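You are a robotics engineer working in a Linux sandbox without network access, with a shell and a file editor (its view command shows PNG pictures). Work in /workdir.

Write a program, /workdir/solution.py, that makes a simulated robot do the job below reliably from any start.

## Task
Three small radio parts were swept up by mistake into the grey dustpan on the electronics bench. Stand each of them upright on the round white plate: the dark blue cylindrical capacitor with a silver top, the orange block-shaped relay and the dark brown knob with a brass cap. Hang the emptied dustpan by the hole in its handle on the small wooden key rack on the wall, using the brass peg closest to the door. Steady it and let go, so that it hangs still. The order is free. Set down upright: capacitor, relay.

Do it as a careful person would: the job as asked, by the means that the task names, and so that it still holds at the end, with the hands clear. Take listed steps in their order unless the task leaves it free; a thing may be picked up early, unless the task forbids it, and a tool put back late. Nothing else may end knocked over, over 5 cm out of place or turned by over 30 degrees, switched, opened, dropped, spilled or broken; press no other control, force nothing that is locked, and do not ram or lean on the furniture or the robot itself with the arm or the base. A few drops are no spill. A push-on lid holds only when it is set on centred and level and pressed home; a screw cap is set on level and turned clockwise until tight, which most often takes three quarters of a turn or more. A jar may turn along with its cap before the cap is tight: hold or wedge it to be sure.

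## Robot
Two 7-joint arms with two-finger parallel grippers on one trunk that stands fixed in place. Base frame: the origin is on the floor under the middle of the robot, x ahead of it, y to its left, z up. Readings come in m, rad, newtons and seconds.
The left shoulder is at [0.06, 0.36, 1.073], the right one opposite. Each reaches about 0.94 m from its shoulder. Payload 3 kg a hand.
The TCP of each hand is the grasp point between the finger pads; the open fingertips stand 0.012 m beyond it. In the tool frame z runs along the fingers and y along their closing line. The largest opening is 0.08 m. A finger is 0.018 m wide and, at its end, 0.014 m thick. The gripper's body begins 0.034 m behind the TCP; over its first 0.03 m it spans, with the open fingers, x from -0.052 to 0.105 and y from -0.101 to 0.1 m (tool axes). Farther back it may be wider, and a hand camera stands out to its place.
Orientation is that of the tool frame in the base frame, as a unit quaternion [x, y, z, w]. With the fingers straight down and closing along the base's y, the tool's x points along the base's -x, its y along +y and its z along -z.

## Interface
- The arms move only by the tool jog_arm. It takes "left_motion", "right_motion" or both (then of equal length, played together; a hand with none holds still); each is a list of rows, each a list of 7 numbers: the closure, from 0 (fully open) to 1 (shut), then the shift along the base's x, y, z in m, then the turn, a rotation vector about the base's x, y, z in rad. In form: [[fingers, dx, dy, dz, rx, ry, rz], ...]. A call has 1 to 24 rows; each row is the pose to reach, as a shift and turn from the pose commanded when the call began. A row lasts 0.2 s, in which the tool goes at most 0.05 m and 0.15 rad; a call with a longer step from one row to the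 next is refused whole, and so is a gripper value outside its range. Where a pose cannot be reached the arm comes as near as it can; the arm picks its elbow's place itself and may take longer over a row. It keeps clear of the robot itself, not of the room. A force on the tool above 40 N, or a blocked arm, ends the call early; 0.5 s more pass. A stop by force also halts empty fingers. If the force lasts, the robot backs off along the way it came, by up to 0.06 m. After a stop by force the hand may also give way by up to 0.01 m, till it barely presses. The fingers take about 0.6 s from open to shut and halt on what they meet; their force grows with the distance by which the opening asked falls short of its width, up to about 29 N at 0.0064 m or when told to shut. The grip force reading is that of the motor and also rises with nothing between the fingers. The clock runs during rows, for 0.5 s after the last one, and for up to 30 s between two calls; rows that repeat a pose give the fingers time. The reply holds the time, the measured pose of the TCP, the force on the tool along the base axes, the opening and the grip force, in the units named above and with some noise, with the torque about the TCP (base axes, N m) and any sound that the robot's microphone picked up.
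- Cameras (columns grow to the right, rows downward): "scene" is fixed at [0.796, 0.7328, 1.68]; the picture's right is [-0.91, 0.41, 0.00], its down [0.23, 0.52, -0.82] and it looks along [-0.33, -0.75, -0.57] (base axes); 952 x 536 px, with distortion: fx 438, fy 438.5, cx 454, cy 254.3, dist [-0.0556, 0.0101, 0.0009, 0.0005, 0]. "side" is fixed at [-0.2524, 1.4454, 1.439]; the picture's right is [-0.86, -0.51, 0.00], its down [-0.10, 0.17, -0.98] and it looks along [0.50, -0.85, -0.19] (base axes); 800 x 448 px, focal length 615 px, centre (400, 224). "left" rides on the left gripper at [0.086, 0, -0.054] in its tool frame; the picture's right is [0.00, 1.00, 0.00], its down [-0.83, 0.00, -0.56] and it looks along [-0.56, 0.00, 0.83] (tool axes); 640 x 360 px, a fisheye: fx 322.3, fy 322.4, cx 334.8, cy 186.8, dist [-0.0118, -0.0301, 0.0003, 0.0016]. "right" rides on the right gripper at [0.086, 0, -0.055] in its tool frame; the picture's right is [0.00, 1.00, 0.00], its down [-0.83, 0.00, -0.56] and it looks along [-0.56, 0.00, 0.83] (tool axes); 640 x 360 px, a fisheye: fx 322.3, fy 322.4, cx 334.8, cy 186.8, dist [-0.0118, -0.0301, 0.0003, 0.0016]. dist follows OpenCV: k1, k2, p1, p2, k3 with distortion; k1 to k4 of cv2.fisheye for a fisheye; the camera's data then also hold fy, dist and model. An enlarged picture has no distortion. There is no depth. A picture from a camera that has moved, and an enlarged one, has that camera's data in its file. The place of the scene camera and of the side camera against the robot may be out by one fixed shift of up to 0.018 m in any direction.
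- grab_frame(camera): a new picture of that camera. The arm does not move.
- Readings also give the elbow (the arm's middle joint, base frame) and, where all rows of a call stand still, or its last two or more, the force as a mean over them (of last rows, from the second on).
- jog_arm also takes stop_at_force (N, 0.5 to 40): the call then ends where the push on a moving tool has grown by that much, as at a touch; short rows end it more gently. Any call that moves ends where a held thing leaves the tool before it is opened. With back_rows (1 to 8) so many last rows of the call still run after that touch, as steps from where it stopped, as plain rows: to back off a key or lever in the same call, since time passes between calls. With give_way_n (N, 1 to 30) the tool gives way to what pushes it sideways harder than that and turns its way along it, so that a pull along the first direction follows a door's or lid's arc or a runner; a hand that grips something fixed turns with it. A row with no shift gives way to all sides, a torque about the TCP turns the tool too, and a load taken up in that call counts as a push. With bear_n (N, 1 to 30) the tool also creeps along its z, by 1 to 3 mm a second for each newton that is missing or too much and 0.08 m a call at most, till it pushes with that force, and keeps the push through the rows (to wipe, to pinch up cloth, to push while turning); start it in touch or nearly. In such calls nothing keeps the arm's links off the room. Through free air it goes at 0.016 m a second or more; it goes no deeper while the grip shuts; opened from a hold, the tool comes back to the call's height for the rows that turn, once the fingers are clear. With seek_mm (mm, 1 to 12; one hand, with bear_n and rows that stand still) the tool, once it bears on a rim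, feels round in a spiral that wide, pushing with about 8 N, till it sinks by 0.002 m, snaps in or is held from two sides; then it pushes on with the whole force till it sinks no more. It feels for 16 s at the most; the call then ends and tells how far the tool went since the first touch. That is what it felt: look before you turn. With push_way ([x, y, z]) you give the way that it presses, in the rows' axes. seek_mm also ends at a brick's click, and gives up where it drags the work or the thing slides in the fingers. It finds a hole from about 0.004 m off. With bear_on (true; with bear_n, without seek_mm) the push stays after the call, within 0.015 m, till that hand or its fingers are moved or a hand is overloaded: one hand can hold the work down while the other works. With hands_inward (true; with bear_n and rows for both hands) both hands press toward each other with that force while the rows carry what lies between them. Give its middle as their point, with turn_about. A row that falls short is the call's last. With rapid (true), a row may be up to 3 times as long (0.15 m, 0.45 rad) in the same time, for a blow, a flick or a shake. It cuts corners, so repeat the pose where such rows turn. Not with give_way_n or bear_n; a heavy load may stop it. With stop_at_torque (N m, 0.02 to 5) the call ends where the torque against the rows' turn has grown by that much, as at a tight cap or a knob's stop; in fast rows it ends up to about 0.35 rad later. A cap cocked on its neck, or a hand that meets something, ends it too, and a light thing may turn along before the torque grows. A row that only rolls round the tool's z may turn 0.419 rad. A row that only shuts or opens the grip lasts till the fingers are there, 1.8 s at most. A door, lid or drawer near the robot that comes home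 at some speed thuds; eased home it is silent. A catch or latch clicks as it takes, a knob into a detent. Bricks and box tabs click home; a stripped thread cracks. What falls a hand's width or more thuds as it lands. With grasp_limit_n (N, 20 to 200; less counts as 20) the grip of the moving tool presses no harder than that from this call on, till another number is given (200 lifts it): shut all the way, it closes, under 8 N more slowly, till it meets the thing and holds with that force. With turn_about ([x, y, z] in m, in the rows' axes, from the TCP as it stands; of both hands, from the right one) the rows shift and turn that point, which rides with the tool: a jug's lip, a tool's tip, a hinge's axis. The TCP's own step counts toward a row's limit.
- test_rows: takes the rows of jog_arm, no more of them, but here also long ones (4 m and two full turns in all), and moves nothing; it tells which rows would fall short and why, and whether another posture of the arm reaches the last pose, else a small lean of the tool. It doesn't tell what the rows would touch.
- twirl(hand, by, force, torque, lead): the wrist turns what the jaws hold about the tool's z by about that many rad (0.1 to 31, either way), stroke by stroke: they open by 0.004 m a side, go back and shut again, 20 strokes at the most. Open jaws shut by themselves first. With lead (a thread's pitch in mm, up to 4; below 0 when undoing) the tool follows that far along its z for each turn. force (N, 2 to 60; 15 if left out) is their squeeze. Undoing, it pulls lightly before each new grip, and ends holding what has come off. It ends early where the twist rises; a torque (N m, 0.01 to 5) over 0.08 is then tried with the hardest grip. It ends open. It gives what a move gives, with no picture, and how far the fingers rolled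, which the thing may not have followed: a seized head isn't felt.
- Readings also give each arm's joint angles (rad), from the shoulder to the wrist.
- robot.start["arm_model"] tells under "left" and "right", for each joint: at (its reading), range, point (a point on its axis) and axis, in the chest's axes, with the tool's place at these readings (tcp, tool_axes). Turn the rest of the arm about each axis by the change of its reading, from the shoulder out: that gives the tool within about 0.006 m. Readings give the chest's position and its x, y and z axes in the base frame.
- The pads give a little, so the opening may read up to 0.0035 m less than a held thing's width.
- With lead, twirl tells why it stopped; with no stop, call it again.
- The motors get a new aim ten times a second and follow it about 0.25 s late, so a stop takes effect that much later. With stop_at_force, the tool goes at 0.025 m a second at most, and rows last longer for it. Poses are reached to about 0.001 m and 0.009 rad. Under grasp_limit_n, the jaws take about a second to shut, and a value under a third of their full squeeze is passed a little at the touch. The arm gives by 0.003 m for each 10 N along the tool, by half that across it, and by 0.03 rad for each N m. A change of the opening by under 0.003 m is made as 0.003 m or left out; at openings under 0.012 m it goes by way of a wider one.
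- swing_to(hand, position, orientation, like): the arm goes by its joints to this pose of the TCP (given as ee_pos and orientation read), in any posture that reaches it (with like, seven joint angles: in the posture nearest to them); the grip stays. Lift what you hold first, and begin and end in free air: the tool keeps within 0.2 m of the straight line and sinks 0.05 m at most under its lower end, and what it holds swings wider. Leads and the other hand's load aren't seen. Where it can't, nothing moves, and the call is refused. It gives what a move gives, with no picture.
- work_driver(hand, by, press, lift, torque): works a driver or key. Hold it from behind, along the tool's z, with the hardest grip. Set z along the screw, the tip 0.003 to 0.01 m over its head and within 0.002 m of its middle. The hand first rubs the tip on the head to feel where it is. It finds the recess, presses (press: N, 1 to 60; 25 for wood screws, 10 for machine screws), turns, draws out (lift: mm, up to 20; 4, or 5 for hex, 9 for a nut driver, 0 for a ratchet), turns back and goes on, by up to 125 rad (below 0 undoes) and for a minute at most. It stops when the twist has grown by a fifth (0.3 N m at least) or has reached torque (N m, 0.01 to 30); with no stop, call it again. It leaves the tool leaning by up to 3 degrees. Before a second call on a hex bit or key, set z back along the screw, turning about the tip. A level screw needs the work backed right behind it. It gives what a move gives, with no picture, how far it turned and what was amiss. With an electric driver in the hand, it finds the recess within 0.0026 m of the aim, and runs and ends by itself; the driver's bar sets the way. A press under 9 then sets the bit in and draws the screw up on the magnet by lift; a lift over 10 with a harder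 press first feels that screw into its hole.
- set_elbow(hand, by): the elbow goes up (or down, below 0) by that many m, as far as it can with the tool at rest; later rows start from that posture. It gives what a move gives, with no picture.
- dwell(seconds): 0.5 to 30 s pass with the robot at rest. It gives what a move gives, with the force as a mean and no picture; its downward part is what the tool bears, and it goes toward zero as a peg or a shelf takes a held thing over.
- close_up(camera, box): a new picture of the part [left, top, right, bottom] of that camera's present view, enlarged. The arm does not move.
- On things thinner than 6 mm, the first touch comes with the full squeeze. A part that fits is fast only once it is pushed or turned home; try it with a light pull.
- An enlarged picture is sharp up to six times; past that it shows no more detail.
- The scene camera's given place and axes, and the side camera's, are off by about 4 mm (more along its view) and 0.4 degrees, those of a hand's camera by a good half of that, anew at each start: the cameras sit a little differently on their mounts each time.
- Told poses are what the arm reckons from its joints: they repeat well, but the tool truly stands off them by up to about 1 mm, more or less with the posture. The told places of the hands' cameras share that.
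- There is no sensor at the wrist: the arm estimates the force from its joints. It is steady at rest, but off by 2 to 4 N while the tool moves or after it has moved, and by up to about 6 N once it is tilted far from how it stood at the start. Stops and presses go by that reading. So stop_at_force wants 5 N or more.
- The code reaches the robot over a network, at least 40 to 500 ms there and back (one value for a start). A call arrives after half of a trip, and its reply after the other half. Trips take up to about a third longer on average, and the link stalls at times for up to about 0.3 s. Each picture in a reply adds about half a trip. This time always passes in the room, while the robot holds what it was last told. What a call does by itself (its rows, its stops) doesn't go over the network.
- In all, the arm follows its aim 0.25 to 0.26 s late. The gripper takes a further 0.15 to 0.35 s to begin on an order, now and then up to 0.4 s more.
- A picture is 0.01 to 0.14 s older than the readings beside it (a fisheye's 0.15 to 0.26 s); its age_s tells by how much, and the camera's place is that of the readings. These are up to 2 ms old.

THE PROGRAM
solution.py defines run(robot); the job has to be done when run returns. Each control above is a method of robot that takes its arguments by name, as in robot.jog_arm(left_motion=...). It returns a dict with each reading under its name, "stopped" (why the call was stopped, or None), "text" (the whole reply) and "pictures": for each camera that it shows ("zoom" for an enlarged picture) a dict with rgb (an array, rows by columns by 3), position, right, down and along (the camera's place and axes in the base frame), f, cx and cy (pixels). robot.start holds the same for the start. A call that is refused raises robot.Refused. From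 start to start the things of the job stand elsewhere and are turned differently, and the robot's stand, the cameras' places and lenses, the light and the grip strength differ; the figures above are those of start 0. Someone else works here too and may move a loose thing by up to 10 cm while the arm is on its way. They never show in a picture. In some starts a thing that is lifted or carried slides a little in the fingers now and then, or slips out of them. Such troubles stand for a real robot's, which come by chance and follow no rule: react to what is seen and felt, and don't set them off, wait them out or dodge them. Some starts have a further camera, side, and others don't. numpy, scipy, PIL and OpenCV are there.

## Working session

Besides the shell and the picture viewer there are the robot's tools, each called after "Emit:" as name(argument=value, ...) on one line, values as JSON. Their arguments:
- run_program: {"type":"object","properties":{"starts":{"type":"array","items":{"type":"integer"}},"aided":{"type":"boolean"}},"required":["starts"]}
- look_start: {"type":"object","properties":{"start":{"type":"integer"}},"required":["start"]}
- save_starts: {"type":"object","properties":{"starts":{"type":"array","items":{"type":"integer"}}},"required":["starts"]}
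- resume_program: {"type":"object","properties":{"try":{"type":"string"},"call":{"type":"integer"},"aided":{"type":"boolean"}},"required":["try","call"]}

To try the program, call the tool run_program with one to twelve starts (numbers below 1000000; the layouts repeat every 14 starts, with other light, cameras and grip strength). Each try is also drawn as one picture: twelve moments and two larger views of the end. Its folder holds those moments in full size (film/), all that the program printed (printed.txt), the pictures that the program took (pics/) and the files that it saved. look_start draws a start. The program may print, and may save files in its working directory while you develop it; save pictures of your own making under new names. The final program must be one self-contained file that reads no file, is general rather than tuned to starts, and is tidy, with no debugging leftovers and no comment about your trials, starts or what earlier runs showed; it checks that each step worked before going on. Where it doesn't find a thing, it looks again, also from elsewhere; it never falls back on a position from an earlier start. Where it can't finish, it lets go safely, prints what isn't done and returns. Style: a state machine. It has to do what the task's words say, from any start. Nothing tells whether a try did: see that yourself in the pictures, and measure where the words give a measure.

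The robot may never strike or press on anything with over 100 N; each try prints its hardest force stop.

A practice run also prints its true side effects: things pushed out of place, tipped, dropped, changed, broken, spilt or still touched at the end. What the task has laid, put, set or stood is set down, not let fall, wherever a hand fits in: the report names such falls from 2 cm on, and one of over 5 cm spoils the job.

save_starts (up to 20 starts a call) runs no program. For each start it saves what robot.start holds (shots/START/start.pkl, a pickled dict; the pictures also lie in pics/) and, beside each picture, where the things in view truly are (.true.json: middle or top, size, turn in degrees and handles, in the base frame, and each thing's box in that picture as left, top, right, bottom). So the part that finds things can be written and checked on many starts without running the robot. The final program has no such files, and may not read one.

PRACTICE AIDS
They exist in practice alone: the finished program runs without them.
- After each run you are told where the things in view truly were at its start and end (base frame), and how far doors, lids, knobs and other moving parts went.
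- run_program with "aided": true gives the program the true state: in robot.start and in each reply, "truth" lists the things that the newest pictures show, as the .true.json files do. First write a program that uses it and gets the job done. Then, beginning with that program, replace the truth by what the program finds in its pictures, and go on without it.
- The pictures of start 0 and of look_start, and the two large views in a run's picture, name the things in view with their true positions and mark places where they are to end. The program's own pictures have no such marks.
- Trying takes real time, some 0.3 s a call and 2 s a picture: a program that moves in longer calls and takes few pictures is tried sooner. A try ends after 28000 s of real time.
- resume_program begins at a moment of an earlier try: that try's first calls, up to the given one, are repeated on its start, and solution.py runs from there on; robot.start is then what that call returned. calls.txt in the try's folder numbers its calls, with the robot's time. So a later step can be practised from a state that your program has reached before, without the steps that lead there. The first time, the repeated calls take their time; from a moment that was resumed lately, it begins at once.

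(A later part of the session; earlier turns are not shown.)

View /workdir/view/a.png

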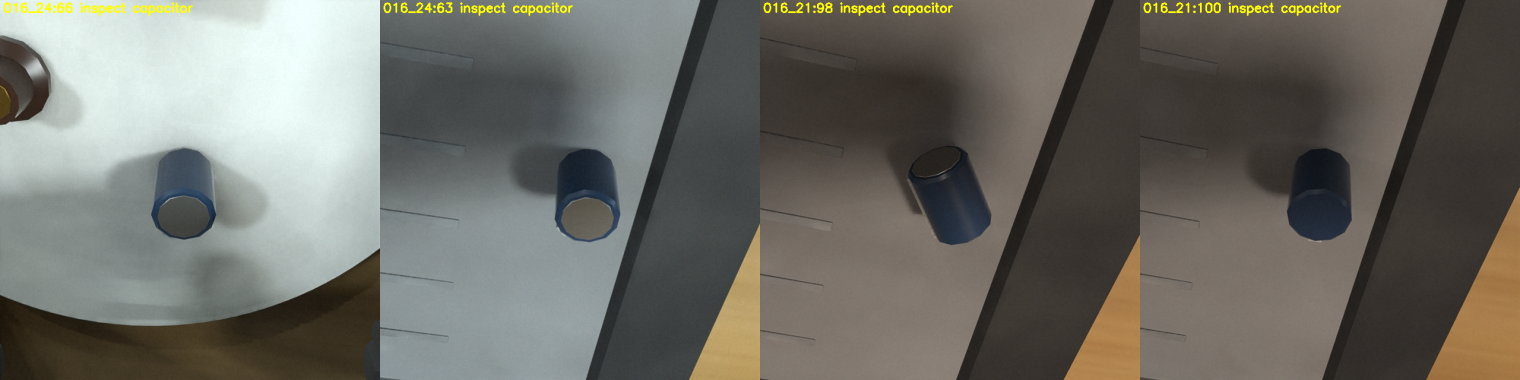

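```bash
cd /workdir && wc -l src/*.py && cat src/65_parts.py
```

```text
   90 src/10_geom.py
  105 src/20_shapes.py
   85 src/30_arm.py
  177 src/50_vision.py
   91 src/60_find.py
   54 src/62_rack.py
  105 src/65_parts.py
  241 src/70_rig.py
  626 src/80_job.py
 1574 total


def blue(view):
    return ramp(view.red + view.yellow, -0.09, -0.23)


def orange(view):
    return ramp(view.red, 0.33, 0.42) * ramp(view.yellow, 0.35, 0.5)


def brass(view):
    return ramp(view.yellow - view.red, 0.25, 0.4) * ramp(view.red, 0.4, 0.3)


def rusty(view):
    return ramp(view.red, 0.08, 0.18) * ramp(view.red - view.yellow, -0.07, 0.02) * ramp(view.red, 0.7, 0.6)


def brown(view):
    return np.maximum(rusty(view) * ramp(light(view), -0.2, -0.5) * (1 - orange(view)), brass(view))


def warm(view):
    return np.maximum.reduce([rusty(view), orange(view), brass(view)])


# A part's frame lies in its middle, with z up when it stands upright. Its colour tells it from
# the other parts, its body from the ground; rests are the ways in which it can lie.
class Kind:
    def __init__(self, name, colour, body, solids, rests):
        self.name, self.colour, self.body, self.solids, self.rests = name, colour, body, solids, rests
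        self.points = np.vstack(solids)
        self.box = block(*zip(self.points.min(axis=0), self.points.max(axis=0)))

    def rolls(self, pose):
        """Whether it is round and, at that pose, lies on its side."""
        return self is not RELAY and abs(pose.R[2, 2]) < 0.7


CAPACITOR = Kind("capacitor", blue, blue,
                 [np.r_[circle(0.0095, -0.0125), circle(0.0095, 0.0115), circle(0.0082, 0.013)]],
                 [turn(X, 0), turn(X, 90), turn(X, 180)])
RELAY = Kind("relay", orange, warm,
             [lattice((-0.0139, 0.0139), (-0.0099, 0.0099), (-0.0109, 0.0109))],
             [turn(X, 0), turn(X, 90), turn(Y, 90), turn(X, 180)])
KNOB = Kind("knob", brown, warm,
            [np.r_[circle(0.0128, -0.008), circle(0.0128, -0.006)], np.r_[circle(0.008, -0.006), circle(0.008, 0.0075)]],
            [turn(X, 0), turn(X, 110), turn(X, 180)])


def spot_part(kind, views, frame, half, allowed=lambda points: 1):
    """The place on a level plane where the views show a spot of the part's colour, or None."""
    grid = frame(plane_grid(half, 0.002))
    seen = np.array([view.read(kind.colour, grid) for view in views])
    colour = (np.nansum(seen, axis=0) / np.maximum(np.isfinite(seen).sum(axis=0), 1)).astype(np.float32)
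    scores = (cv2.GaussianBlur(colour, None, 4) - 1.5 * cv2.GaussianBlur(colour, None, 12)) * allowed(grid)
    log('   spot', kind.name, grid.reshape(-1, 3)[scores.argmax()], round(scores.max(), 2))  #DBG
    return grid.reshape(-1, 3)[scores.argmax()] if scores.max() > 0.03 else None


def end_face(kind, view, pose, end):
    """Whether the top (end 1) or bottom (-1) face bears the top's mark: -1 to 1, 0 if unseen."""
    facing = ramp(end * pose.R[:, 2] @ unit(view.eye.p - pose.p), 0.2, 0.45)
    size = (0.01, 0.0045, 0) if kind is RELAY else (0.004, 0.004, 0)
    patch = pose(plane_grid(1, 0.05) * size + end * kind.solids[-1][:, 2].max() * Z)
    shade = view.read(light, patch)
    if kind is KNOB or np.isnan(shade).any():
        return 0.0
    if kind is RELAY:
        strokes = cv2.morphologyEx(shade, cv2.MORPH_CLOSE, np.ones((13, 25))) - shade > 0.15
        printed = ramp(strokes.mean(), 0.03, 0.12)
        return facing * (printed - (1 - printed) * view.read(orange, patch).mean())
    across = Pose(pose.p, view.eye.R)(plane_grid(0.012, 0.001))
    sleeve = view.read(tone, across)[view.read(blue, across) > 0.5]
    brighter = np.median(view.read(tone, patch)[..., 0]) - np.median(sleeve[:, 0]) if len(sleeve) else 0
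    silver = ramp(brighter, 0.15, 0.45) * (1 - view.read(blue, patch).mean())
    glare = ramp(np.median(shade), 0.2, 0.4)
    return facing * (1 - glare) * (2 * silver - 1)


def refit_part(kind, views, pose):
    outline = silhouette(kind.solids, 0.0015)
    moves = SLIDE if kind is not RELAY and abs(pose.R[2, 2]) > 0.99 else SLIDE_AND_TURN
    pose = fit(views, kind.body, outline, pose, moves, (0.01, 0.006), 0.5)[0]
    level, support = fit(views, tone, outline, pose, moves, (0.004, 0.0025, 0.002), 0.25)
    moves, doubt = (np.eye(6), 0.6) if len(views) > 1 else (np.eye(6)[[0, 1, 3, 4]], 1.5)
    leaning, better = fit(views, tone, outline, level, moves, (0.003, 0.0025, 0.002, 0.002), 0.25)
    step = level.step_to(leaning)
    better -= doubt * np.linalg.norm(step[3:5]) + 20 * abs(step[2])
    return (leaning, better) if better > support else (level, support)


def read_part(kind, views, place, floor):
    """The likeliest pose of a part that rests near the place, its support and its lead over others."""
    found = []
    for rest in kind.rests:
        middle = (*place[:2], floor - (kind.points @ rest[2]).min())
        span = 360 if abs(rest[2, 2]) < 0.99 else 180 if kind is RELAY else 1
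        for yaw in range(0, span, 30):
            pose, support = refit_part(kind, views, Pose(middle, turn(Z, yaw) @ rest))
            marks = sum(end_face(kind, view, pose, 1) - max(0, end_face(kind, view, pose, -1)) for view in views)
            found.append((support * (1 + 0.45 * np.clip(marks, -1, 1)), support, pose))
    score, support, pose = max(found, key=lambda entry: entry[0])
    rival = max(entry[0] for entry in found if entry[2].R[:, 2] @ pose.R[:, 2] < 0.8)
    return pose, support, score - rival
```

```bash
cd /workdir && sed -n 1,420p src/80_job.py
```

```text
# ---------------------------------------------------------------- the job

class Job:
    """The state machine. Each state is a method that returns the next state, or None at the end."""

    PARTS = (RELAY, KNOB, CAPACITOR)
    LIFT, HOVER = 0.062, 0.04
    GRIP_HEIGHT = 0.0175
    # Leans of the hand, to take a part and to set it down, that turn it up; the widest swing first.
    SWINGS = [pair[::order] for pair in ((-30, 50), (-23, 50), (-30, 43), (-23, 43), (-30, 36), (-12, 50))
              for order in (1, -1)]
    # Overviews of the bench: the point looked at (bench frame), distance, yaw and lean.
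    OVERVIEWS = [((0.15, -0.27), 0.4, 0, 20), ((0.16, -0.26), 0.38, -80, -5), ((0.3, -0.17), 0.35, -50, 15),
                 ((0.12, -0.5), 0.3, -40, 0), ((0.1, -0.12), 0.35, -120, 0)]
    # Looks at the wall: the place along it and the height (bench frame), and the distance.
    WALL_VIEWS = [(-0.12, 1.3, 0.3), (-0.15, 1.45, 0.4), (0.05, 1.45, 0.35), (-0.3, 1.25, 0.35)]

    def __init__(self, robot):
        self.rig = Rig(robot)
        self.hand = self.bench_hand = self.wall_hand = self.rig.left
        self.bench = self.pan = self.plate = self.peg = None
        self.part = self.taken_at = self.grip = self.set_downs = self.landing = None
        self.pan_grip = self.pan_lift = None
        self.poses, self.decoys = {}, []
        self.set_by_hand, self.stood = set(), set()
        self.hung = False
        self.tries, self.stuck = Counter(), Counter()

    def run(self):
        state = self.find_bench
        while state:
            log('STATE', state.__name__, self.part and self.part.name, self.rig.reading['time_s'], round(time.process_time()))  #DBG
            try:
                state = state()
            except (Trouble, self.rig.robot.Refused) as trouble:
                print(f"{state.__name__}: {trouble}")
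                log('TROUBLE', trouble)  #DBG
                if state == self.give_up:
                    break
                state = self.back_off if self.may_try("recovery", 20) else self.give_up
        undone = [f"the {part.name} doesn't stand on the plate" for part in self.PARTS if part not in self.stood]
        undone += [] if self.hung else ["the dustpan doesn't hang on its peg"]
        print("Not done: " + "; ".join(undone) if undone else "Done.")

    def may_try(self, what, times):
        self.tries[what] += 1
        return self.tries[what] <= times

    # ---- what is known of the bench

    def down(self, yaw, lean=0.0):
        return self.bench.R @ fingers_down(yaw, lean)

    def note(self, part, pose):
        self.poses[part] = pose
        self.rig.obstacles[part] = placed(pose, part.box)

    def forget(self, part):
        self.poses.pop(part, None)
        self.rig.obstacles.pop(part, None)
        self.stood.discard(part)

    def from_plate(self, point):
        return np.linalg.norm((point - self.plate.p)[..., :2], axis=-1)

    def in_pan(self, point):
        x, y, _ = np.moveaxis(self.pan.local(point), -1, 0)
        return within(x, y, 0, PAN_LENGTH - 0.01, -PAN_HALF, PAN_HALF) & (not self.hung)

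    def floor(self, point):
        """The height of whatever a part at that point rests on."""
        if self.from_plate(point) < PLATE_RADIUS:
            return np.interp(self.from_plate(point), (WELL_RADIUS, PLATE_RADIUS), (PLATE_WELL_Z, PLATE_RIM_Z))
        return BENCH_Z + PAN_FLOOR * self.in_pan(point)

    def likely(self, part, points):
        """How likely a part is at these points: most in the pan or on the plate, less on the bench."""
        x, y, _ = np.moveaxis(self.bench.local(points), -1, 0)
        weights = 0.4 * (within(x, y, 0, 0.24, -0.59, 0) | within(x, y, 0, 0.48, -0.33, 0))
        weights[(self.from_plate(points) < PLATE_RADIUS - 0.01) | self.in_pan(points)] = 1
        for kind, place in self.decoys:
            if kind is part:
                weights[np.linalg.norm((points - place)[..., :2], axis=-1) < 0.02] = 0
        return weights

    def look_over_bench(self, parts):
        """Find the plate, the pan and the parts, from as many overviews as it takes."""
        views, places, plate_support, pan_support = [], None, 0, float(self.hung)
        for point, distance, yaw, lean in self.OVERVIEWS:
            point = self.bench((*point, BENCH_Z))
            way = self.hand.way_to([[self.hand.aimed(point, distance - nearer, self.down(yaw + swing, lean))]
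                                    for nearer, swing in product((0, 0.06), (0, 20, -20))], detours=10)
            if not way:
                continue
            self.hand.move(*way.path)
            views.append(self.hand.look())
            plate, support = find_plate(views[-1], self.bench)
            if support > max(plate_support, 0.55):
                if self.plate is None:
                    self.hand.cast += plate_tint(views[-1], plate)
                    views = [self.hand.look()]
                self.plate, plate_support = plate, support
                self.rig.obstacles["plate"] = placed(plate, PLATE_BOXES)
            pan, support = find_pan(views[-1], self.bench)
            if support > max(pan_support, 0.5):
                self.pan, pan_support = pan, support
                self.rig.obstacles["pan"] = placed(pan, PAN_BOXES)
            log('   plate, pan', round(plate_support, 2), round(support, 2))  #DBG
            if plate_support and pan_support and len(views) > 1:
                frame = self.bench * Pose((0.2, -0.3, BENCH_Z + 0.015))
                places = {part: spot_part(part, views, frame, 0.36, partial(self.likely, part)) for part in parts}
                if all(place is not None for place in places.values()):
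                    break
        if places is None:
            raise Trouble("the plate or the dustpan isn't to be seen")
        for part, place in places.items():
            if place is None or part not in self.poses or np.linalg.norm((place - self.poses[part].p)[:2]) > 0.012:
                self.forget(part)
                if place is not None:
                    self.note(part, Pose(place))
        check(self)  #DBG

    def use(self, hand):
        """Go on with this hand, open, and park the other out of its way."""
        places = [(0.3, -0.3), (0.22, -0.3), (0.25, -0.2)] if hand is self.rig.left else [(0.3, 0.5), (0.3, 0.3)]
        hand.other.travel([[Pose((*place, 1.42), fingers_down(0))] for place in places], room=0.025)
        hand.other.untwist()
        hand.fingers(Hand.OPENING)
        self.hand = hand

    # ---- states: looking

    def find_bench(self):
        hands = (self.rig.left, self.rig.right)
        views = [hand.view(self.rig.robot.start["pictures"][hand.name]) for hand in hands]
        self.bench, support = find_bench(views)
        for yaw in (25, -50, 25):
            if support > 0.7:
                break
            for hand in hands:
                hand.move(Pose(hand.pose.p + 0.015 * Z, turn(Z, yaw) @ hand.pose.R @ turn(Y, 6)), pace=0.5)
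            self.bench, support = find_bench([hand.look() for hand in hands])
        log('   bench', round(support, 2))  #DBG
        if support <= 0.7:
            return None
        self.rig.obstacles["furniture"] = placed(self.bench, FURNITURE)
        self.bench_hand, self.wall_hand = (
            min(hands, key=lambda hand: np.linalg.norm(hand.arm.points[1] - place))
            for place in self.bench([(0.15, -0.3, BENCH_Z), (0, WALL_Y, BENCH_Z)]))
        return self.survey

    def survey(self):
        """Look over the bench and choose what to do next."""
        self.use(self.bench_hand)
        self.look_over_bench(self.PARTS)
        self.hand.untwist()
        if self.next_part():
            return self.inspect
        if len(self.poses) < len(self.PARTS) and self.may_try("search", 2):
            self.decoys.clear()
            return self.survey
        if self.hung or any(self.in_pan(pose.p) for pose in self.poses.values()):
            return None
        return self.pick_pan if self.peg else self.find_peg

    def next_part(self):
        """Choose the next part to see to, if there is one. One that can't be got at waits for the others."""
        waiting = [part for part in self.PARTS if part in self.poses and part not in self.stood
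                   and self.tries[part] < 15 and self.stuck[part] < 2]
        self.part = min(waiting, key=lambda part: self.stuck[part], default=None)
        return self.part

    def inspect(self):
        """Look closely at the part, from more sides if need be, until it's clear how it rests."""
        hand, part = self.hand, self.part
        place, views, looked = self.poses[part].p, [], []
        yaws = [-20, -50, 10, -80, 40, -110, 70] if self.from_plate(place) < PLATE_RADIUS else [-80, -110, -50]
        yaws += [-140, -170, 100, 70, 40, 10, -20]
        while len(looked) < 4:
            yaws.sort(key=lambda yaw: -min([90] + [abs((yaw - before + 180) % 360 - 180) for before in looked]))
            choices = [(yaw, hand.aimed(place, far, self.down(yaw, lean)))
                       for yaw in yaws for far, lean in ((0.18, 0), (0.15, 0), (0.2, -20))]
            choices.sort(key=lambda choice: not hand.sees(place, choice[1], part))
            looked.append(choices[hand.travel([[tool] for _, tool in choices])][0])
            views.append(hand.zoom(place, 0.055))
            spot = spot_part(part, views, Pose(place), 0.06)
            if spot is None:
                support = 0
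                break
            pose, support, lead = read_part(part, views, spot, self.floor(spot))
            log('   read', part.name, looked, pose.p, round(tilt(pose.R[:, 2])), round(support, 2), round(lead, 2))  #DBG
            place = pose.p
            if support > 0.55 and lead > 0.2:
                break
        if support < 0.45:
            self.decoys.append((part, self.poses[part].p))
            self.forget(part)
            raise Trouble(f"the {part.name} isn't where it seemed to be")
        self.note(part, pose)
        check(self)  #DBG
        if tilt(pose.R[:, 2]) < 15 and self.from_plate(pose.p) < WELL_RADIUS - 0.012 and part in self.set_by_hand:
            self.stood.add(part)
            return self.inspect if self.next_part() else self.survey
        return self.pick

    # ---- planning for a part

    def grips(self, pose, leans, cramped=False):
        """Free grips on the part at that pose, the easiest first.

        A cramped grip takes the part askew, higher up or with the edge of the pads, sliding in from the side."""
        part, up = self.part, pose.R[:, 2]
        if part is not RELAY and abs(up[2]) > 0.9:
            ground = self.pan if self.in_pan(pose.p) else self.bench
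            yaws, skews = heading(ground.R[:, 0]) + np.arange(0, 360, 22.5), [0]
        else:
            yaws, skews = heading(up if abs(up[2]) < 0.7 else pose.R[:, 0]) + np.arange(0, 360, 90), (0, 22, -22, 45)
        point = pose.p + (self.GRIP_HEIGHT + part.points[:, 2].min()) * up
        point[2] = max(self.floor(pose.p) + self.GRIP_HEIGHT, pose.p[2] + 0.004)
        high = np.clip(pose(part.points)[:, 2].max() + 0.005 - point[2], 0, 0.012)
        plain, *others = product(skews, (0, 0.005, -0.005, 0.009, -0.009), (0, high))
        grips = []
        for yaw, lean, (skew, aside, rise) in product(yaws, leans, others if cramped else [plain]):
            outward = np.sign(aside) * turn(Z, yaw + skew)[:, 0]
            tool = Pose(point + abs(aside) * outward + rise * Z, fingers_down(yaw + skew, lean))
            tool = tool * Pose(tool.local(pose.p)[1] * Y)
            on_flanks = part.rolls(pose) and abs(tool.R[:, 1] @ up) < 0.8
            if (abs(aside) > 0.005 and aside * lean <= 0) or (rise and on_flanks):
                continue
            near = tool.shifted(0.018 * outward + 0.004 * Z)
            path = [near.at_height(tool.p[2] + self.LIFT), *([near] if aside else []), tool]
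            held = tool.inverse() * pose
            cost = self.awkwardness(tool) + 2 * abs(lean) + 5 * abs(skew) + 1e4 * np.hypot(aside, rise)
            for opening in np.ptp(held(part.points)[:, 1]) + np.array([0.016, 0.007]):
                gap = self.hand.gap(tool, opening, part)
                for height in (0.01, 0.025) if gap > 0.001 else ():
                    gap = min(gap, self.hand.gap(near.shifted(height * Z), opening, part, placed(held, part.box)))
                if gap > 0.001:
                    grips.append(Grip(tool, path, opening, lean, cost - 3e3 * opening - 2e4 * min(gap, 0.004)))
        return sorted(grips, key=lambda grip: grip.cost)

    def awkwardness(self, tool):
        """How far (degrees) a tool pose is turned from the easiest one for work on the bench."""
        return np.degrees(np.linalg.norm(rotvec(tool.R @ self.down(-30).T)))

    def landings(self, pose, grip, spots, lean):
        """Free tool poses with that lean which set the part, taken by the grip, down on a spot."""
        held = grip.pose.inverse() * pose
        for yaws in ((0, -30, 30, -60), (60, -90, -120, 90, -150)):
            for spot, yaw in product(spots, yaws):
                R = self.down(yaw, lean)
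                lowest = (np.vstack([held(self.part.points), corners(finger_boxes(0)[0])]) @ R[2]).min()
                tool = Pose(spot - R @ held.p, R).at_height(self.floor(spot) - lowest)
                if all(self.hand.gap(tool.shifted(rise * Z), grip.opening + 0.006, self.part) > 0.0015
                       for rise in (0.002, 0.03)):
                    yield tool

    def in_reach(self, posture, landings):
        """The first few of the landings that the arm can get to from that posture."""
        return list(islice((tool for tool in landings if self.hand.trace(
            posture, [tool.shifted(self.HOVER * Z), tool], 0.01, links_only=True) is not None), 8))

    def roomy(self, spots, room):
        others = [pose.p for part, pose in self.poses.items() if part is not self.part]
        return [spot for spot in spots if all(np.linalg.norm((spot - other)[:2]) > room for other in others)]

    def plate_spots(self):
        """Places on the plate; first those that leave the most room, also for the parts still to come."""
        spots = Pose(self.plate.p, self.bench.R @ turn(Z, 90))(np.vstack([circle(0.04), (0, 0, 0)]))
        easy = [spot for spot in spots
                if any(self.hand.fits(Pose(spot + self.HOVER * Z, self.down(yaw))) for yaw in (0, -60))]
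        taken = [pose.p for part, pose in self.poses.items()
                 if part is not self.part and self.from_plate(pose.p) < PLATE_RADIUS]

        def room(spot):
            return max((pdist(np.array([spot, *taken, *later])[:, :2]).min()
                        for later in combinations(easy, len(self.PARTS) - 1 - len(taken))), default=0)

        return sorted(self.roomy(spots, 0.034), key=lambda spot: -min(room(spot), 0.062))

    def spare_spots(self):
        """Level places, besides the plate, with room round them."""
        spots = self.bench([(x, y, BENCH_Z) for x in (0.15, 0.25, 0.37, 0.43) for y in (-0.19, -0.13)])
        if not self.hung:
            spots = [*self.pan([(0.145, y, 0) for y in (0, 0.03, -0.03, 0.06)]),
                     *(spot for spot in spots if ball_gap(np.array([[*spot, 0.03]]), self.rig.obstacles["pan"]) > 0)]
        return [spot for spot in self.roomy(spots, 0.045) if self.from_plate(spot) > PLATE_RADIUS + 0.03]

    def turning_grips(self, pose):
        """Grips on a toppled part, each with another lean in which the hand holds it far more upright."""
        lying = tilt(pose.R[:, 2])
        for first, second in self.SWINGS if lying > 55 else ():
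            for grip in self.grips(pose, [first]):
                if tilt(fingers_down(0, second) @ grip.pose.R.T @ pose.R[:, 2]) < lying - 55:
                    yield grip, second

    def turning_places(self, held, landings):
        """Those of the landings from which the part can be turned up next."""
        for tool in self.rig.random.permutation(list(landings)):
            if any(self.hand.way_to([grip.path], detours=0) for grip, _ in islice(self.turning_grips(tool * held), 2)):
                yield tool

    def plans(self, pose):
        """Pairs of a grip and the landings that go with it, the most useful first.

        An upright part goes to the plate. Any other is turned up by leaning the hand one way to take
        it and the other way to set it down; where there is no room for that, it is shifted first."""
        upright, plate, spare = tilt(pose.R[:, 2]) < 25, self.plate_spots(), self.spare_spots()
        for grip, lean in self.turning_grips(pose):
            yield grip, self.landings(pose, grip, spare, lean)
        for cramped in (False, True):
            for grip in self.grips(pose, (0, 20, -20), cramped)[:40]:
                landings = self.landings(pose, grip, plate if upright else spare, grip.lean)
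                yield grip, landings if upright else self.turning_places(grip.pose.inverse() * pose, landings)

    def slides(self, pose):
        """Free shifts along the ground after which the part can be gripped, the roomiest first."""
        part = self.part
        walls = np.array([box for box in self.rig.boxes(part) if corners(box)[:, 2].max() > pose.p[2]])
        ways = np.outer((1, -1), unit(pose.R[:, 2] * (1, 1, 0))) if part.rolls(pose) else circle(1)

        def room(shift):
            return box_gap(placed(pose.shifted(shift), part.box), walls)

        for far in (0.04, 0.025, 0.06):
            for shift in sorted(far * ways, key=room, reverse=True):
                free = min(map(room, np.linspace(0, shift, 8))) > min(0, room(0)) - 0.004
                if free and self.grips(pose.shifted(shift), [0]):
                    yield shift

    def drags(self, pose):
        """Paths on which the shut fingers come down on top of the part and slide it into the open."""
        points = pose(self.part.points)
        top = points[points[:, 2] > points[:, 2].max() - 0.001].mean(axis=0)
        offsets = sorted(lattice(np.linspace(-0.007, 0.007, 5), np.linspace(-0.01, 0.01, 5), [0]), key=np.linalg.norm)
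        for shift in islice(self.slides(pose), 4):
            for ahead, offset, yaw in product((0, 0.005, 0.009), offsets, (0, -90, -45, 45, 90, -135, 180)):
                R = self.down(yaw) if self.hung else self.pan.R @ fingers_down(yaw)
                tool = Pose(top + ahead * unit(shift) + R @ offset + FINGER_TIP * Z, R)
                if all(self.hand.gap(tool.shifted(step), 0, self.part) > 0.001 for step in (0, 0.02 * Z, shift)):
                    yield [tool.shifted(self.LIFT * Z), tool, tool.shifted(shift)]

    # ---- states: the parts

    def pick(self):
        hand, part, pose = self.hand, self.part, self.poses[self.part]
        self.tries[part] += 1
        hand.untwist()
        for grip, landings in self.plans(pose):
            way = hand.way_to([grip.path])
            landings = way and self.in_reach(way.posture, landings)
            if landings:
                break
        else:
            return self.drag
        log('   grip', round(heading(self.bench.R.T @ grip.pose.R[:, 1]) - 90), grip[2:], len(grip.path), len(landings))  #DBG
        hand.move(*way.path)
        hand.fingers(grip.opening)
        _, support = fit([hand.zoom(pose.p, 0.045)], tone, silhouette(part.solids, 0.0015), pose, SLIDE, (0.003, 0.003), 0.25)
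        log('   still there', round(support, 2))  #DBG
        if support < 0.4:
            self.forget(part)
            return self.survey
        if any(hand.creep(tool.p - hand.pose.p, 0.005, 9) for tool in grip.path[1:]):
            raise Trouble(f"the fingers met something beside the {part.name}")
        hand.fingers(0)
        log('   width', hand.width)  #DBG
        if not 0.011 < hand.width < 0.036:
            hand.fingers(grip.opening)
            raise Trouble(f"the fingers missed the {part.name}")
        self.grip, self.taken_at, self.set_downs = grip, pose, landings
        self.forget(part)
        self.set_by_hand.discard(part)
        hand.load = placed(grip.pose.inverse() * pose, part.box)
        hand.move(*grip.path[-2::-1], pace=0.4)
        return self.carry

    def drag(self):
        """Slide a part that can't be gripped where it is, under a light press of the fingertips."""
        hand, part = self.hand, self.part
        paths = list(islice(self.drags(self.poses[part]), 20))
        way = hand.way_to(paths)
        if not way:
            self.stuck[part] += 1
            raise Trouble(f"there is no way to get at the {part.name}")
        above, start, end = paths[way.option]
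        hand.move(*way.path)
        hand.fingers(0)
        if hand.creep(start.p - above.p + 0.006 * Z, 0.005, 9) or not hand.creep(-0.012 * Z, 0.001, 5):
            raise Trouble(f"the fingertips missed the {part.name}")
        log('   press', (hand.pose.p - start.p) * 1e3, hand.reading('wrist_force'))  #DBG
        hand.creep(-0.0018 * Z, 0.0006, 12)
        log('   press', (hand.pose.p - start.p) * 1e3, hand.reading('wrist_force'))  #DBG
        hand.creep(0.024 * unit(end.p - start.p), 0.002, 12)
        log('   dragged', (hand.pose.p - end.p) * 1e3, hand.reading('wrist_force'))  #DBG
        hand.move(hand.pose.shifted(self.LIFT * Z), pace=0.3)
        return self.survey

    def carry(self):
        """Bring the part over its landing, wide of the pan's back corner, and see that the plate is still there."""
        hand = self.hand
        if self.in_pan(hand.pose.p) and self.from_plate(self.set_downs[0].p) < PLATE_RADIUS:
            side = np.clip(self.pan.local(self.plate.p)[1], -0.075, 0.075)
            way = hand.way_to([[Pose(self.pan((x, side, 0)), R).at_height(hand.pose.p[2])] for x in (0.095, 0.08)
                               for R in (self.set_downs[0].R, hand.pose.R)], room=0.008, detours=0)
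            if way:
                hand.move(*way.path, pace=0.6)
        self.landing = self.set_downs[hand.travel([[tool.shifted(self.HOVER * Z), tool] for tool in self.set_downs],
                                                  room=0.008, pace=0.7)]
        if self.from_plate(self.landing.p) < PLATE_RADIUS:
            plate, support = find_plate(hand.look(), self.bench)
            log('   plate again', (plate.p - self.plate.p) * 1e3, round(support, 2))  #DBG
            if support < 0.3 or self.from_plate(plate.p) > 0.008:
                self.look_over_bench([part for part in self.PARTS if part is not self.part])
                landings = self.landings(self.taken_at, self.grip, self.plate_spots(), self.grip.lean)
                self.set_downs = list(islice(landings, 40))
                if self.may_try("plate", 3):
                    return self.carry
```

```bash
cd /workdir && sed -n 420,630p src/80_job.py
```

```text
                    return self.carry
        return self.set_down

    def set_down(self):
        hand = self.hand
        if not hand.holding:
            raise Trouble(f"the {self.part.name} slipped out")
        hand.move(self.landing.shifted(0.022 * Z), pace=0.5)
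        touched = hand.creep(-0.016 * Z, 0.003, 6) or hand.creep(-0.02 * Z, 0.001, 5)
        if touched and hand.pose.p[2] > self.landing.p[2] + 0.003:
            touched = hand.creep((self.landing.p[2] - 0.012 - hand.pose.p[2]) * Z, 0.001, 5)
        log('   touch', (hand.pose.p - self.landing.p) * 1e3, hand.reading('wrist_force'), touched)  #DBG
        if not (touched and hand.holding):
            raise Trouble(f"the {self.part.name} didn't come to the ground in the fingers")
        self.note(self.part, self.landing * self.grip.pose.inverse() * self.taken_at)
        self.set_by_hand.add(self.part)
        hand.fingers(self.grip.opening)
        hand.load = NO_BOXES
        hand.move(self.landing.shifted(self.HOVER * Z), pace=0.5)
        hand.fingers(Hand.OPENING)
        return self.inspect

    # ---- planning for the pan

    def at_peg(self, offset):
        """The tool's pose that holds the pan as it will hang, its hole that far from the peg's tip."""
        return self.peg * Pose(offset, turn(Z, -90)) * Pose(-HOLE) * self.pan_grip

    def pan_lifts(self):
        """Pairs of a grip on the handle and a path that takes it and tips the pan up about its lip.

        Tipped up, the pan's weight twists it less in the fingers."""
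        for lean, slope, draw in product((12, 0, -12), (30, 20, 10), (0.04, 0.08, 0.12)):
            grip = handle_grip(lean)
            pans = [self.pan * Pose((PAN_LENGTH - part * draw, 0, part * 0.004), turn(Y, part * slope))
                    * Pose(-PAN_LENGTH * X) for part in np.linspace(0, 1, 4)]
            yield grip, [pan * grip for pan in (self.pan.shifted(0.07 * Z), *pans, pans[-1].shifted(0.04 * Z))]

    def measure_pan(self):
        """See how the pan sits in the fingers. Returns the view."""
        hand = self.hand
        view = hand.look()
        pan, support = refit_held_pan(view, hand.pose, hand.pose * self.pan_grip.inverse())
        log('   held', np.degrees(rotvec(self.pan_grip.R @ hand.pose.R.T @ pan.R)), pan.local(hand.pose.p) * 1e3, round(support, 2))  #DBG
        if not hand.holding or support < 0.5:
            raise Trouble("the dustpan isn't to be seen in the fingers")
        self.pan_grip = pan.inverse() * hand.pose
        hand.load = placed(self.pan_grip.inverse(), PAN_BOXES)
        return view

    # ---- states: the pan

    def find_peg(self):
        """Find the rack on the wall, then the tip of its peg by the door from two sides."""
        self.use(self.wall_hand)
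        hand, facing = self.hand, self.down(90, 90)
        for x, height, distance in self.WALL_VIEWS:
            point = self.bench((x, WALL_Y, height))
            way = hand.way_to([[hand.aimed(point, distance, facing @ turn(Y, nod))] for nod in (0, -20)], 0.025, 40)
            if way:
                hand.move(*way.path)
                view = hand.look()
                rack, support = find_rack(view, self.bench)
                log('   rack', self.bench.local(rack.p), round(support, 2))  #DBG
                if support > 0.6:
                    break
        else:
            raise Trouble("the key rack isn't to be seen")
        self.rig.obstacles["rack"] = placed(rack, RACK_WITH_PEGS)
        peg, views = peg_by_door(view, rack), []
        for offset in ((0, 0.06, 0.12), (0, 0, 0.105)):
            hand.travel([[Pose(peg(offset) - facing @ hand.finder.eye.p, facing)]])
            views.append(hand.zoom(peg.p, 0.025))
        peg, support = refit_peg(views, peg, 0.009)
        log('   peg', peg_error(peg), round(support, 2))  #DBG
        if support < 0.65:
            raise Trouble("the peg isn't to be seen")
        self.peg = peg
        return self.pick_pan

    def pick_pan(self):
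        self.use(self.wall_hand)
        hand = self.hand
        hand.travel([[self.pan.shifted(0.07 * Z) * handle_grip(lean)] for lean in (0, -12)], room=0.02)
        lift = hand.travel([path for _, path in self.pan_lifts()])
        pan, support = fit([hand.look()], tone, pan_from_behind, self.pan, SLIDE_AND_TURN,
                           (0.01, 0.006, 0.004, 0.003), 0.25)
        log('   lift', lift, 'pan again', pan.step_to(self.pan) * 1e3, round(support, 2))  #DBG
        if support < 0.5:
            raise Trouble("the dustpan isn't where it was")
        self.pan = pan
        self.pan_grip, self.pan_lift = list(self.pan_lifts())[lift]
        hand.fingers(0.055)
        if hand.creep(self.pan_lift[1].p - hand.pose.p, 0.005, 9):
            raise Trouble("the fingers met something beside the handle")
        hand.move(self.pan_lift[1])
        hand.fingers(0)
        log('   width', hand.width, hand.reading('grasp_force'))  #DBG
        if not 0.017 < hand.width < 0.028:
            hand.fingers(0.055)
            raise Trouble("the fingers missed the handle")
        del self.rig.obstacles["pan"]
        hand.load = placed(self.pan_grip.inverse(), PAN_BOXES)
        hand.move(*self.pan_lift[2:], pace=0.4)
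        return self.carry_pan

    def carry_pan(self):
        """Turn the pan to face the wall, well out from it, then bring it up beside the peg."""
        hand = self.hand
        self.measure_pan()
        beside = self.at_peg((0.025, 0, 0.045))
        hand.travel([[beside.shifted(out * self.bench.R[:, 1]), beside] for out in (0.28, 0.2)], room=0.015, pace=0.6)
        hand.travel([[beside]], pace=0.6)
        return self.aim

    def aim(self):
        """Find the peg's tip again: past the handle, then through its hole."""
        hand = self.hand
        self.measure_pan()
        eye = self.peg.local(self.at_peg((0, 0, 0))(hand.finder.eye.p))
        for offset in ((0.03, 0, 0.03), 0.022 * eye / eye[2]):
            hand.move(self.at_peg(offset), pace=0.3)
            peg, support = refit_peg([hand.zoom(self.peg.p, 0.012)], self.peg, 0.003)
            log('   peg', peg_error(peg), round(support, 2))  #DBG
            if support > 0.7:
                self.peg = peg
        return self.thread

    def thread(self):
        """Push the hole over the peg, and see and feel that it is on."""
        hand = self.hand
        self.measure_pan()
        hand.move(self.at_peg((0, 0, 0.018)), pace=0.2)
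        hand.creep(self.at_peg((0, 0, -PEG_LENGTH / 2)).p - hand.pose.p, 0.002, 6)
        self.measure_pan()
        hole = self.peg.local((hand.pose * self.pan_grip.inverse())(HOLE))
        log('   hole', hole * 1e3, hand.reading('wrist_force'))  #DBG
        if hole[2] > -0.015 or np.linalg.norm(hole[:2]) > HOLE_RADIUS:
            raise Trouble("the hole missed the peg")
        if not hand.creep(-0.01 * Z, 0.0005, 5):
            raise Trouble("the peg doesn't bear the dustpan")
        log('   hole', self.peg.local((hand.pose * self.pan_grip.inverse())(HOLE)) * 1e3, hand.reading('wrist_force'))  #DBG
        return self.let_go

    def let_go(self):
        """Open the fingers with the pan at rest, draw back and watch until it hangs still."""
        hand = self.hand
        self.rig.wait(0.5)
        hand.fingers(0.03)
        hand.load = NO_BOXES
        self.rig.wait(1)
        hand.fingers(Hand.OPENING)
        hand.move(hand.pose.shifted(0.11 * self.peg.R[:, 2]), pace=0.3)
        pan = self.at_peg((0, 0, -PEG_LENGTH / 2)) * self.pan_grip.inverse()
        for look in range(12):
            before = pan
            pan, support = fit([hand.look()], tone, pan_from_behind, pan, np.eye(6), (0.01, 0.006, 0.004, 0.003), 0.2)
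            log('   hung', self.peg.local(pan(HOLE)) * 1e3, before.step_to(pan) * 1e3, round(support, 2))  #DBG
            if support < 0.4:
                raise Trouble("the dustpan doesn't hang on the peg")
            if look and np.linalg.norm(pan.p - before.p) < 0.0015:
                break
            self.rig.wait(0.5)
        self.hung = True
        self.stuck.clear()
        self.rig.obstacles["pan"] = placed(pan, PAN_BOXES)
        return self.survey

    # ---- states: trouble

    def at_wall(self):
        return self.peg and np.linalg.norm(self.hand.pose.p - self.peg.p) < 0.1

    def back_off(self):
        """Get clear of whatever is near, and go on according to what the hand holds."""
        hand = self.hand
        self.rig.wait(1)
        if not hand.holding:
            hand.load = NO_BOXES
        if self.at_wall():
            if not hand.holding:
                return self.let_go
            hand.creep(0.07 * self.peg.R[:, 2], 0.004, 12)
            return self.aim
        if hand.pose.p[2] < BENCH_Z + 0.085:
            hand.move(hand.pose.at_height(BENCH_Z + 0.09), pace=0.5)
        if not hand.holding:
            return self.survey
        return self.carry if self.part else self.carry_pan

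    def give_up(self):
        """Put what the hand holds back where it was taken, and let go."""
        hand = self.hand
        if hand.holding:
            if self.at_wall():
                hand.creep(0.07 * self.peg.R[:, 2], 0.004, 12)
            path = self.grip.path if self.part else self.pan_lift[:0:-1]
            hand.travel([path[:1]], pace=0.5)
            hand.move(*path[1:-1], path[-1].shifted(0.004 * Z), pace=0.3)
            hand.creep(-0.01 * Z, 0.001, 5)
            hand.fingers(hand.width + 0.01)
            hand.move(hand.pose.shifted(self.LIFT * Z), pace=0.5)
        return None


def run(robot):
    Job(robot).run()
```

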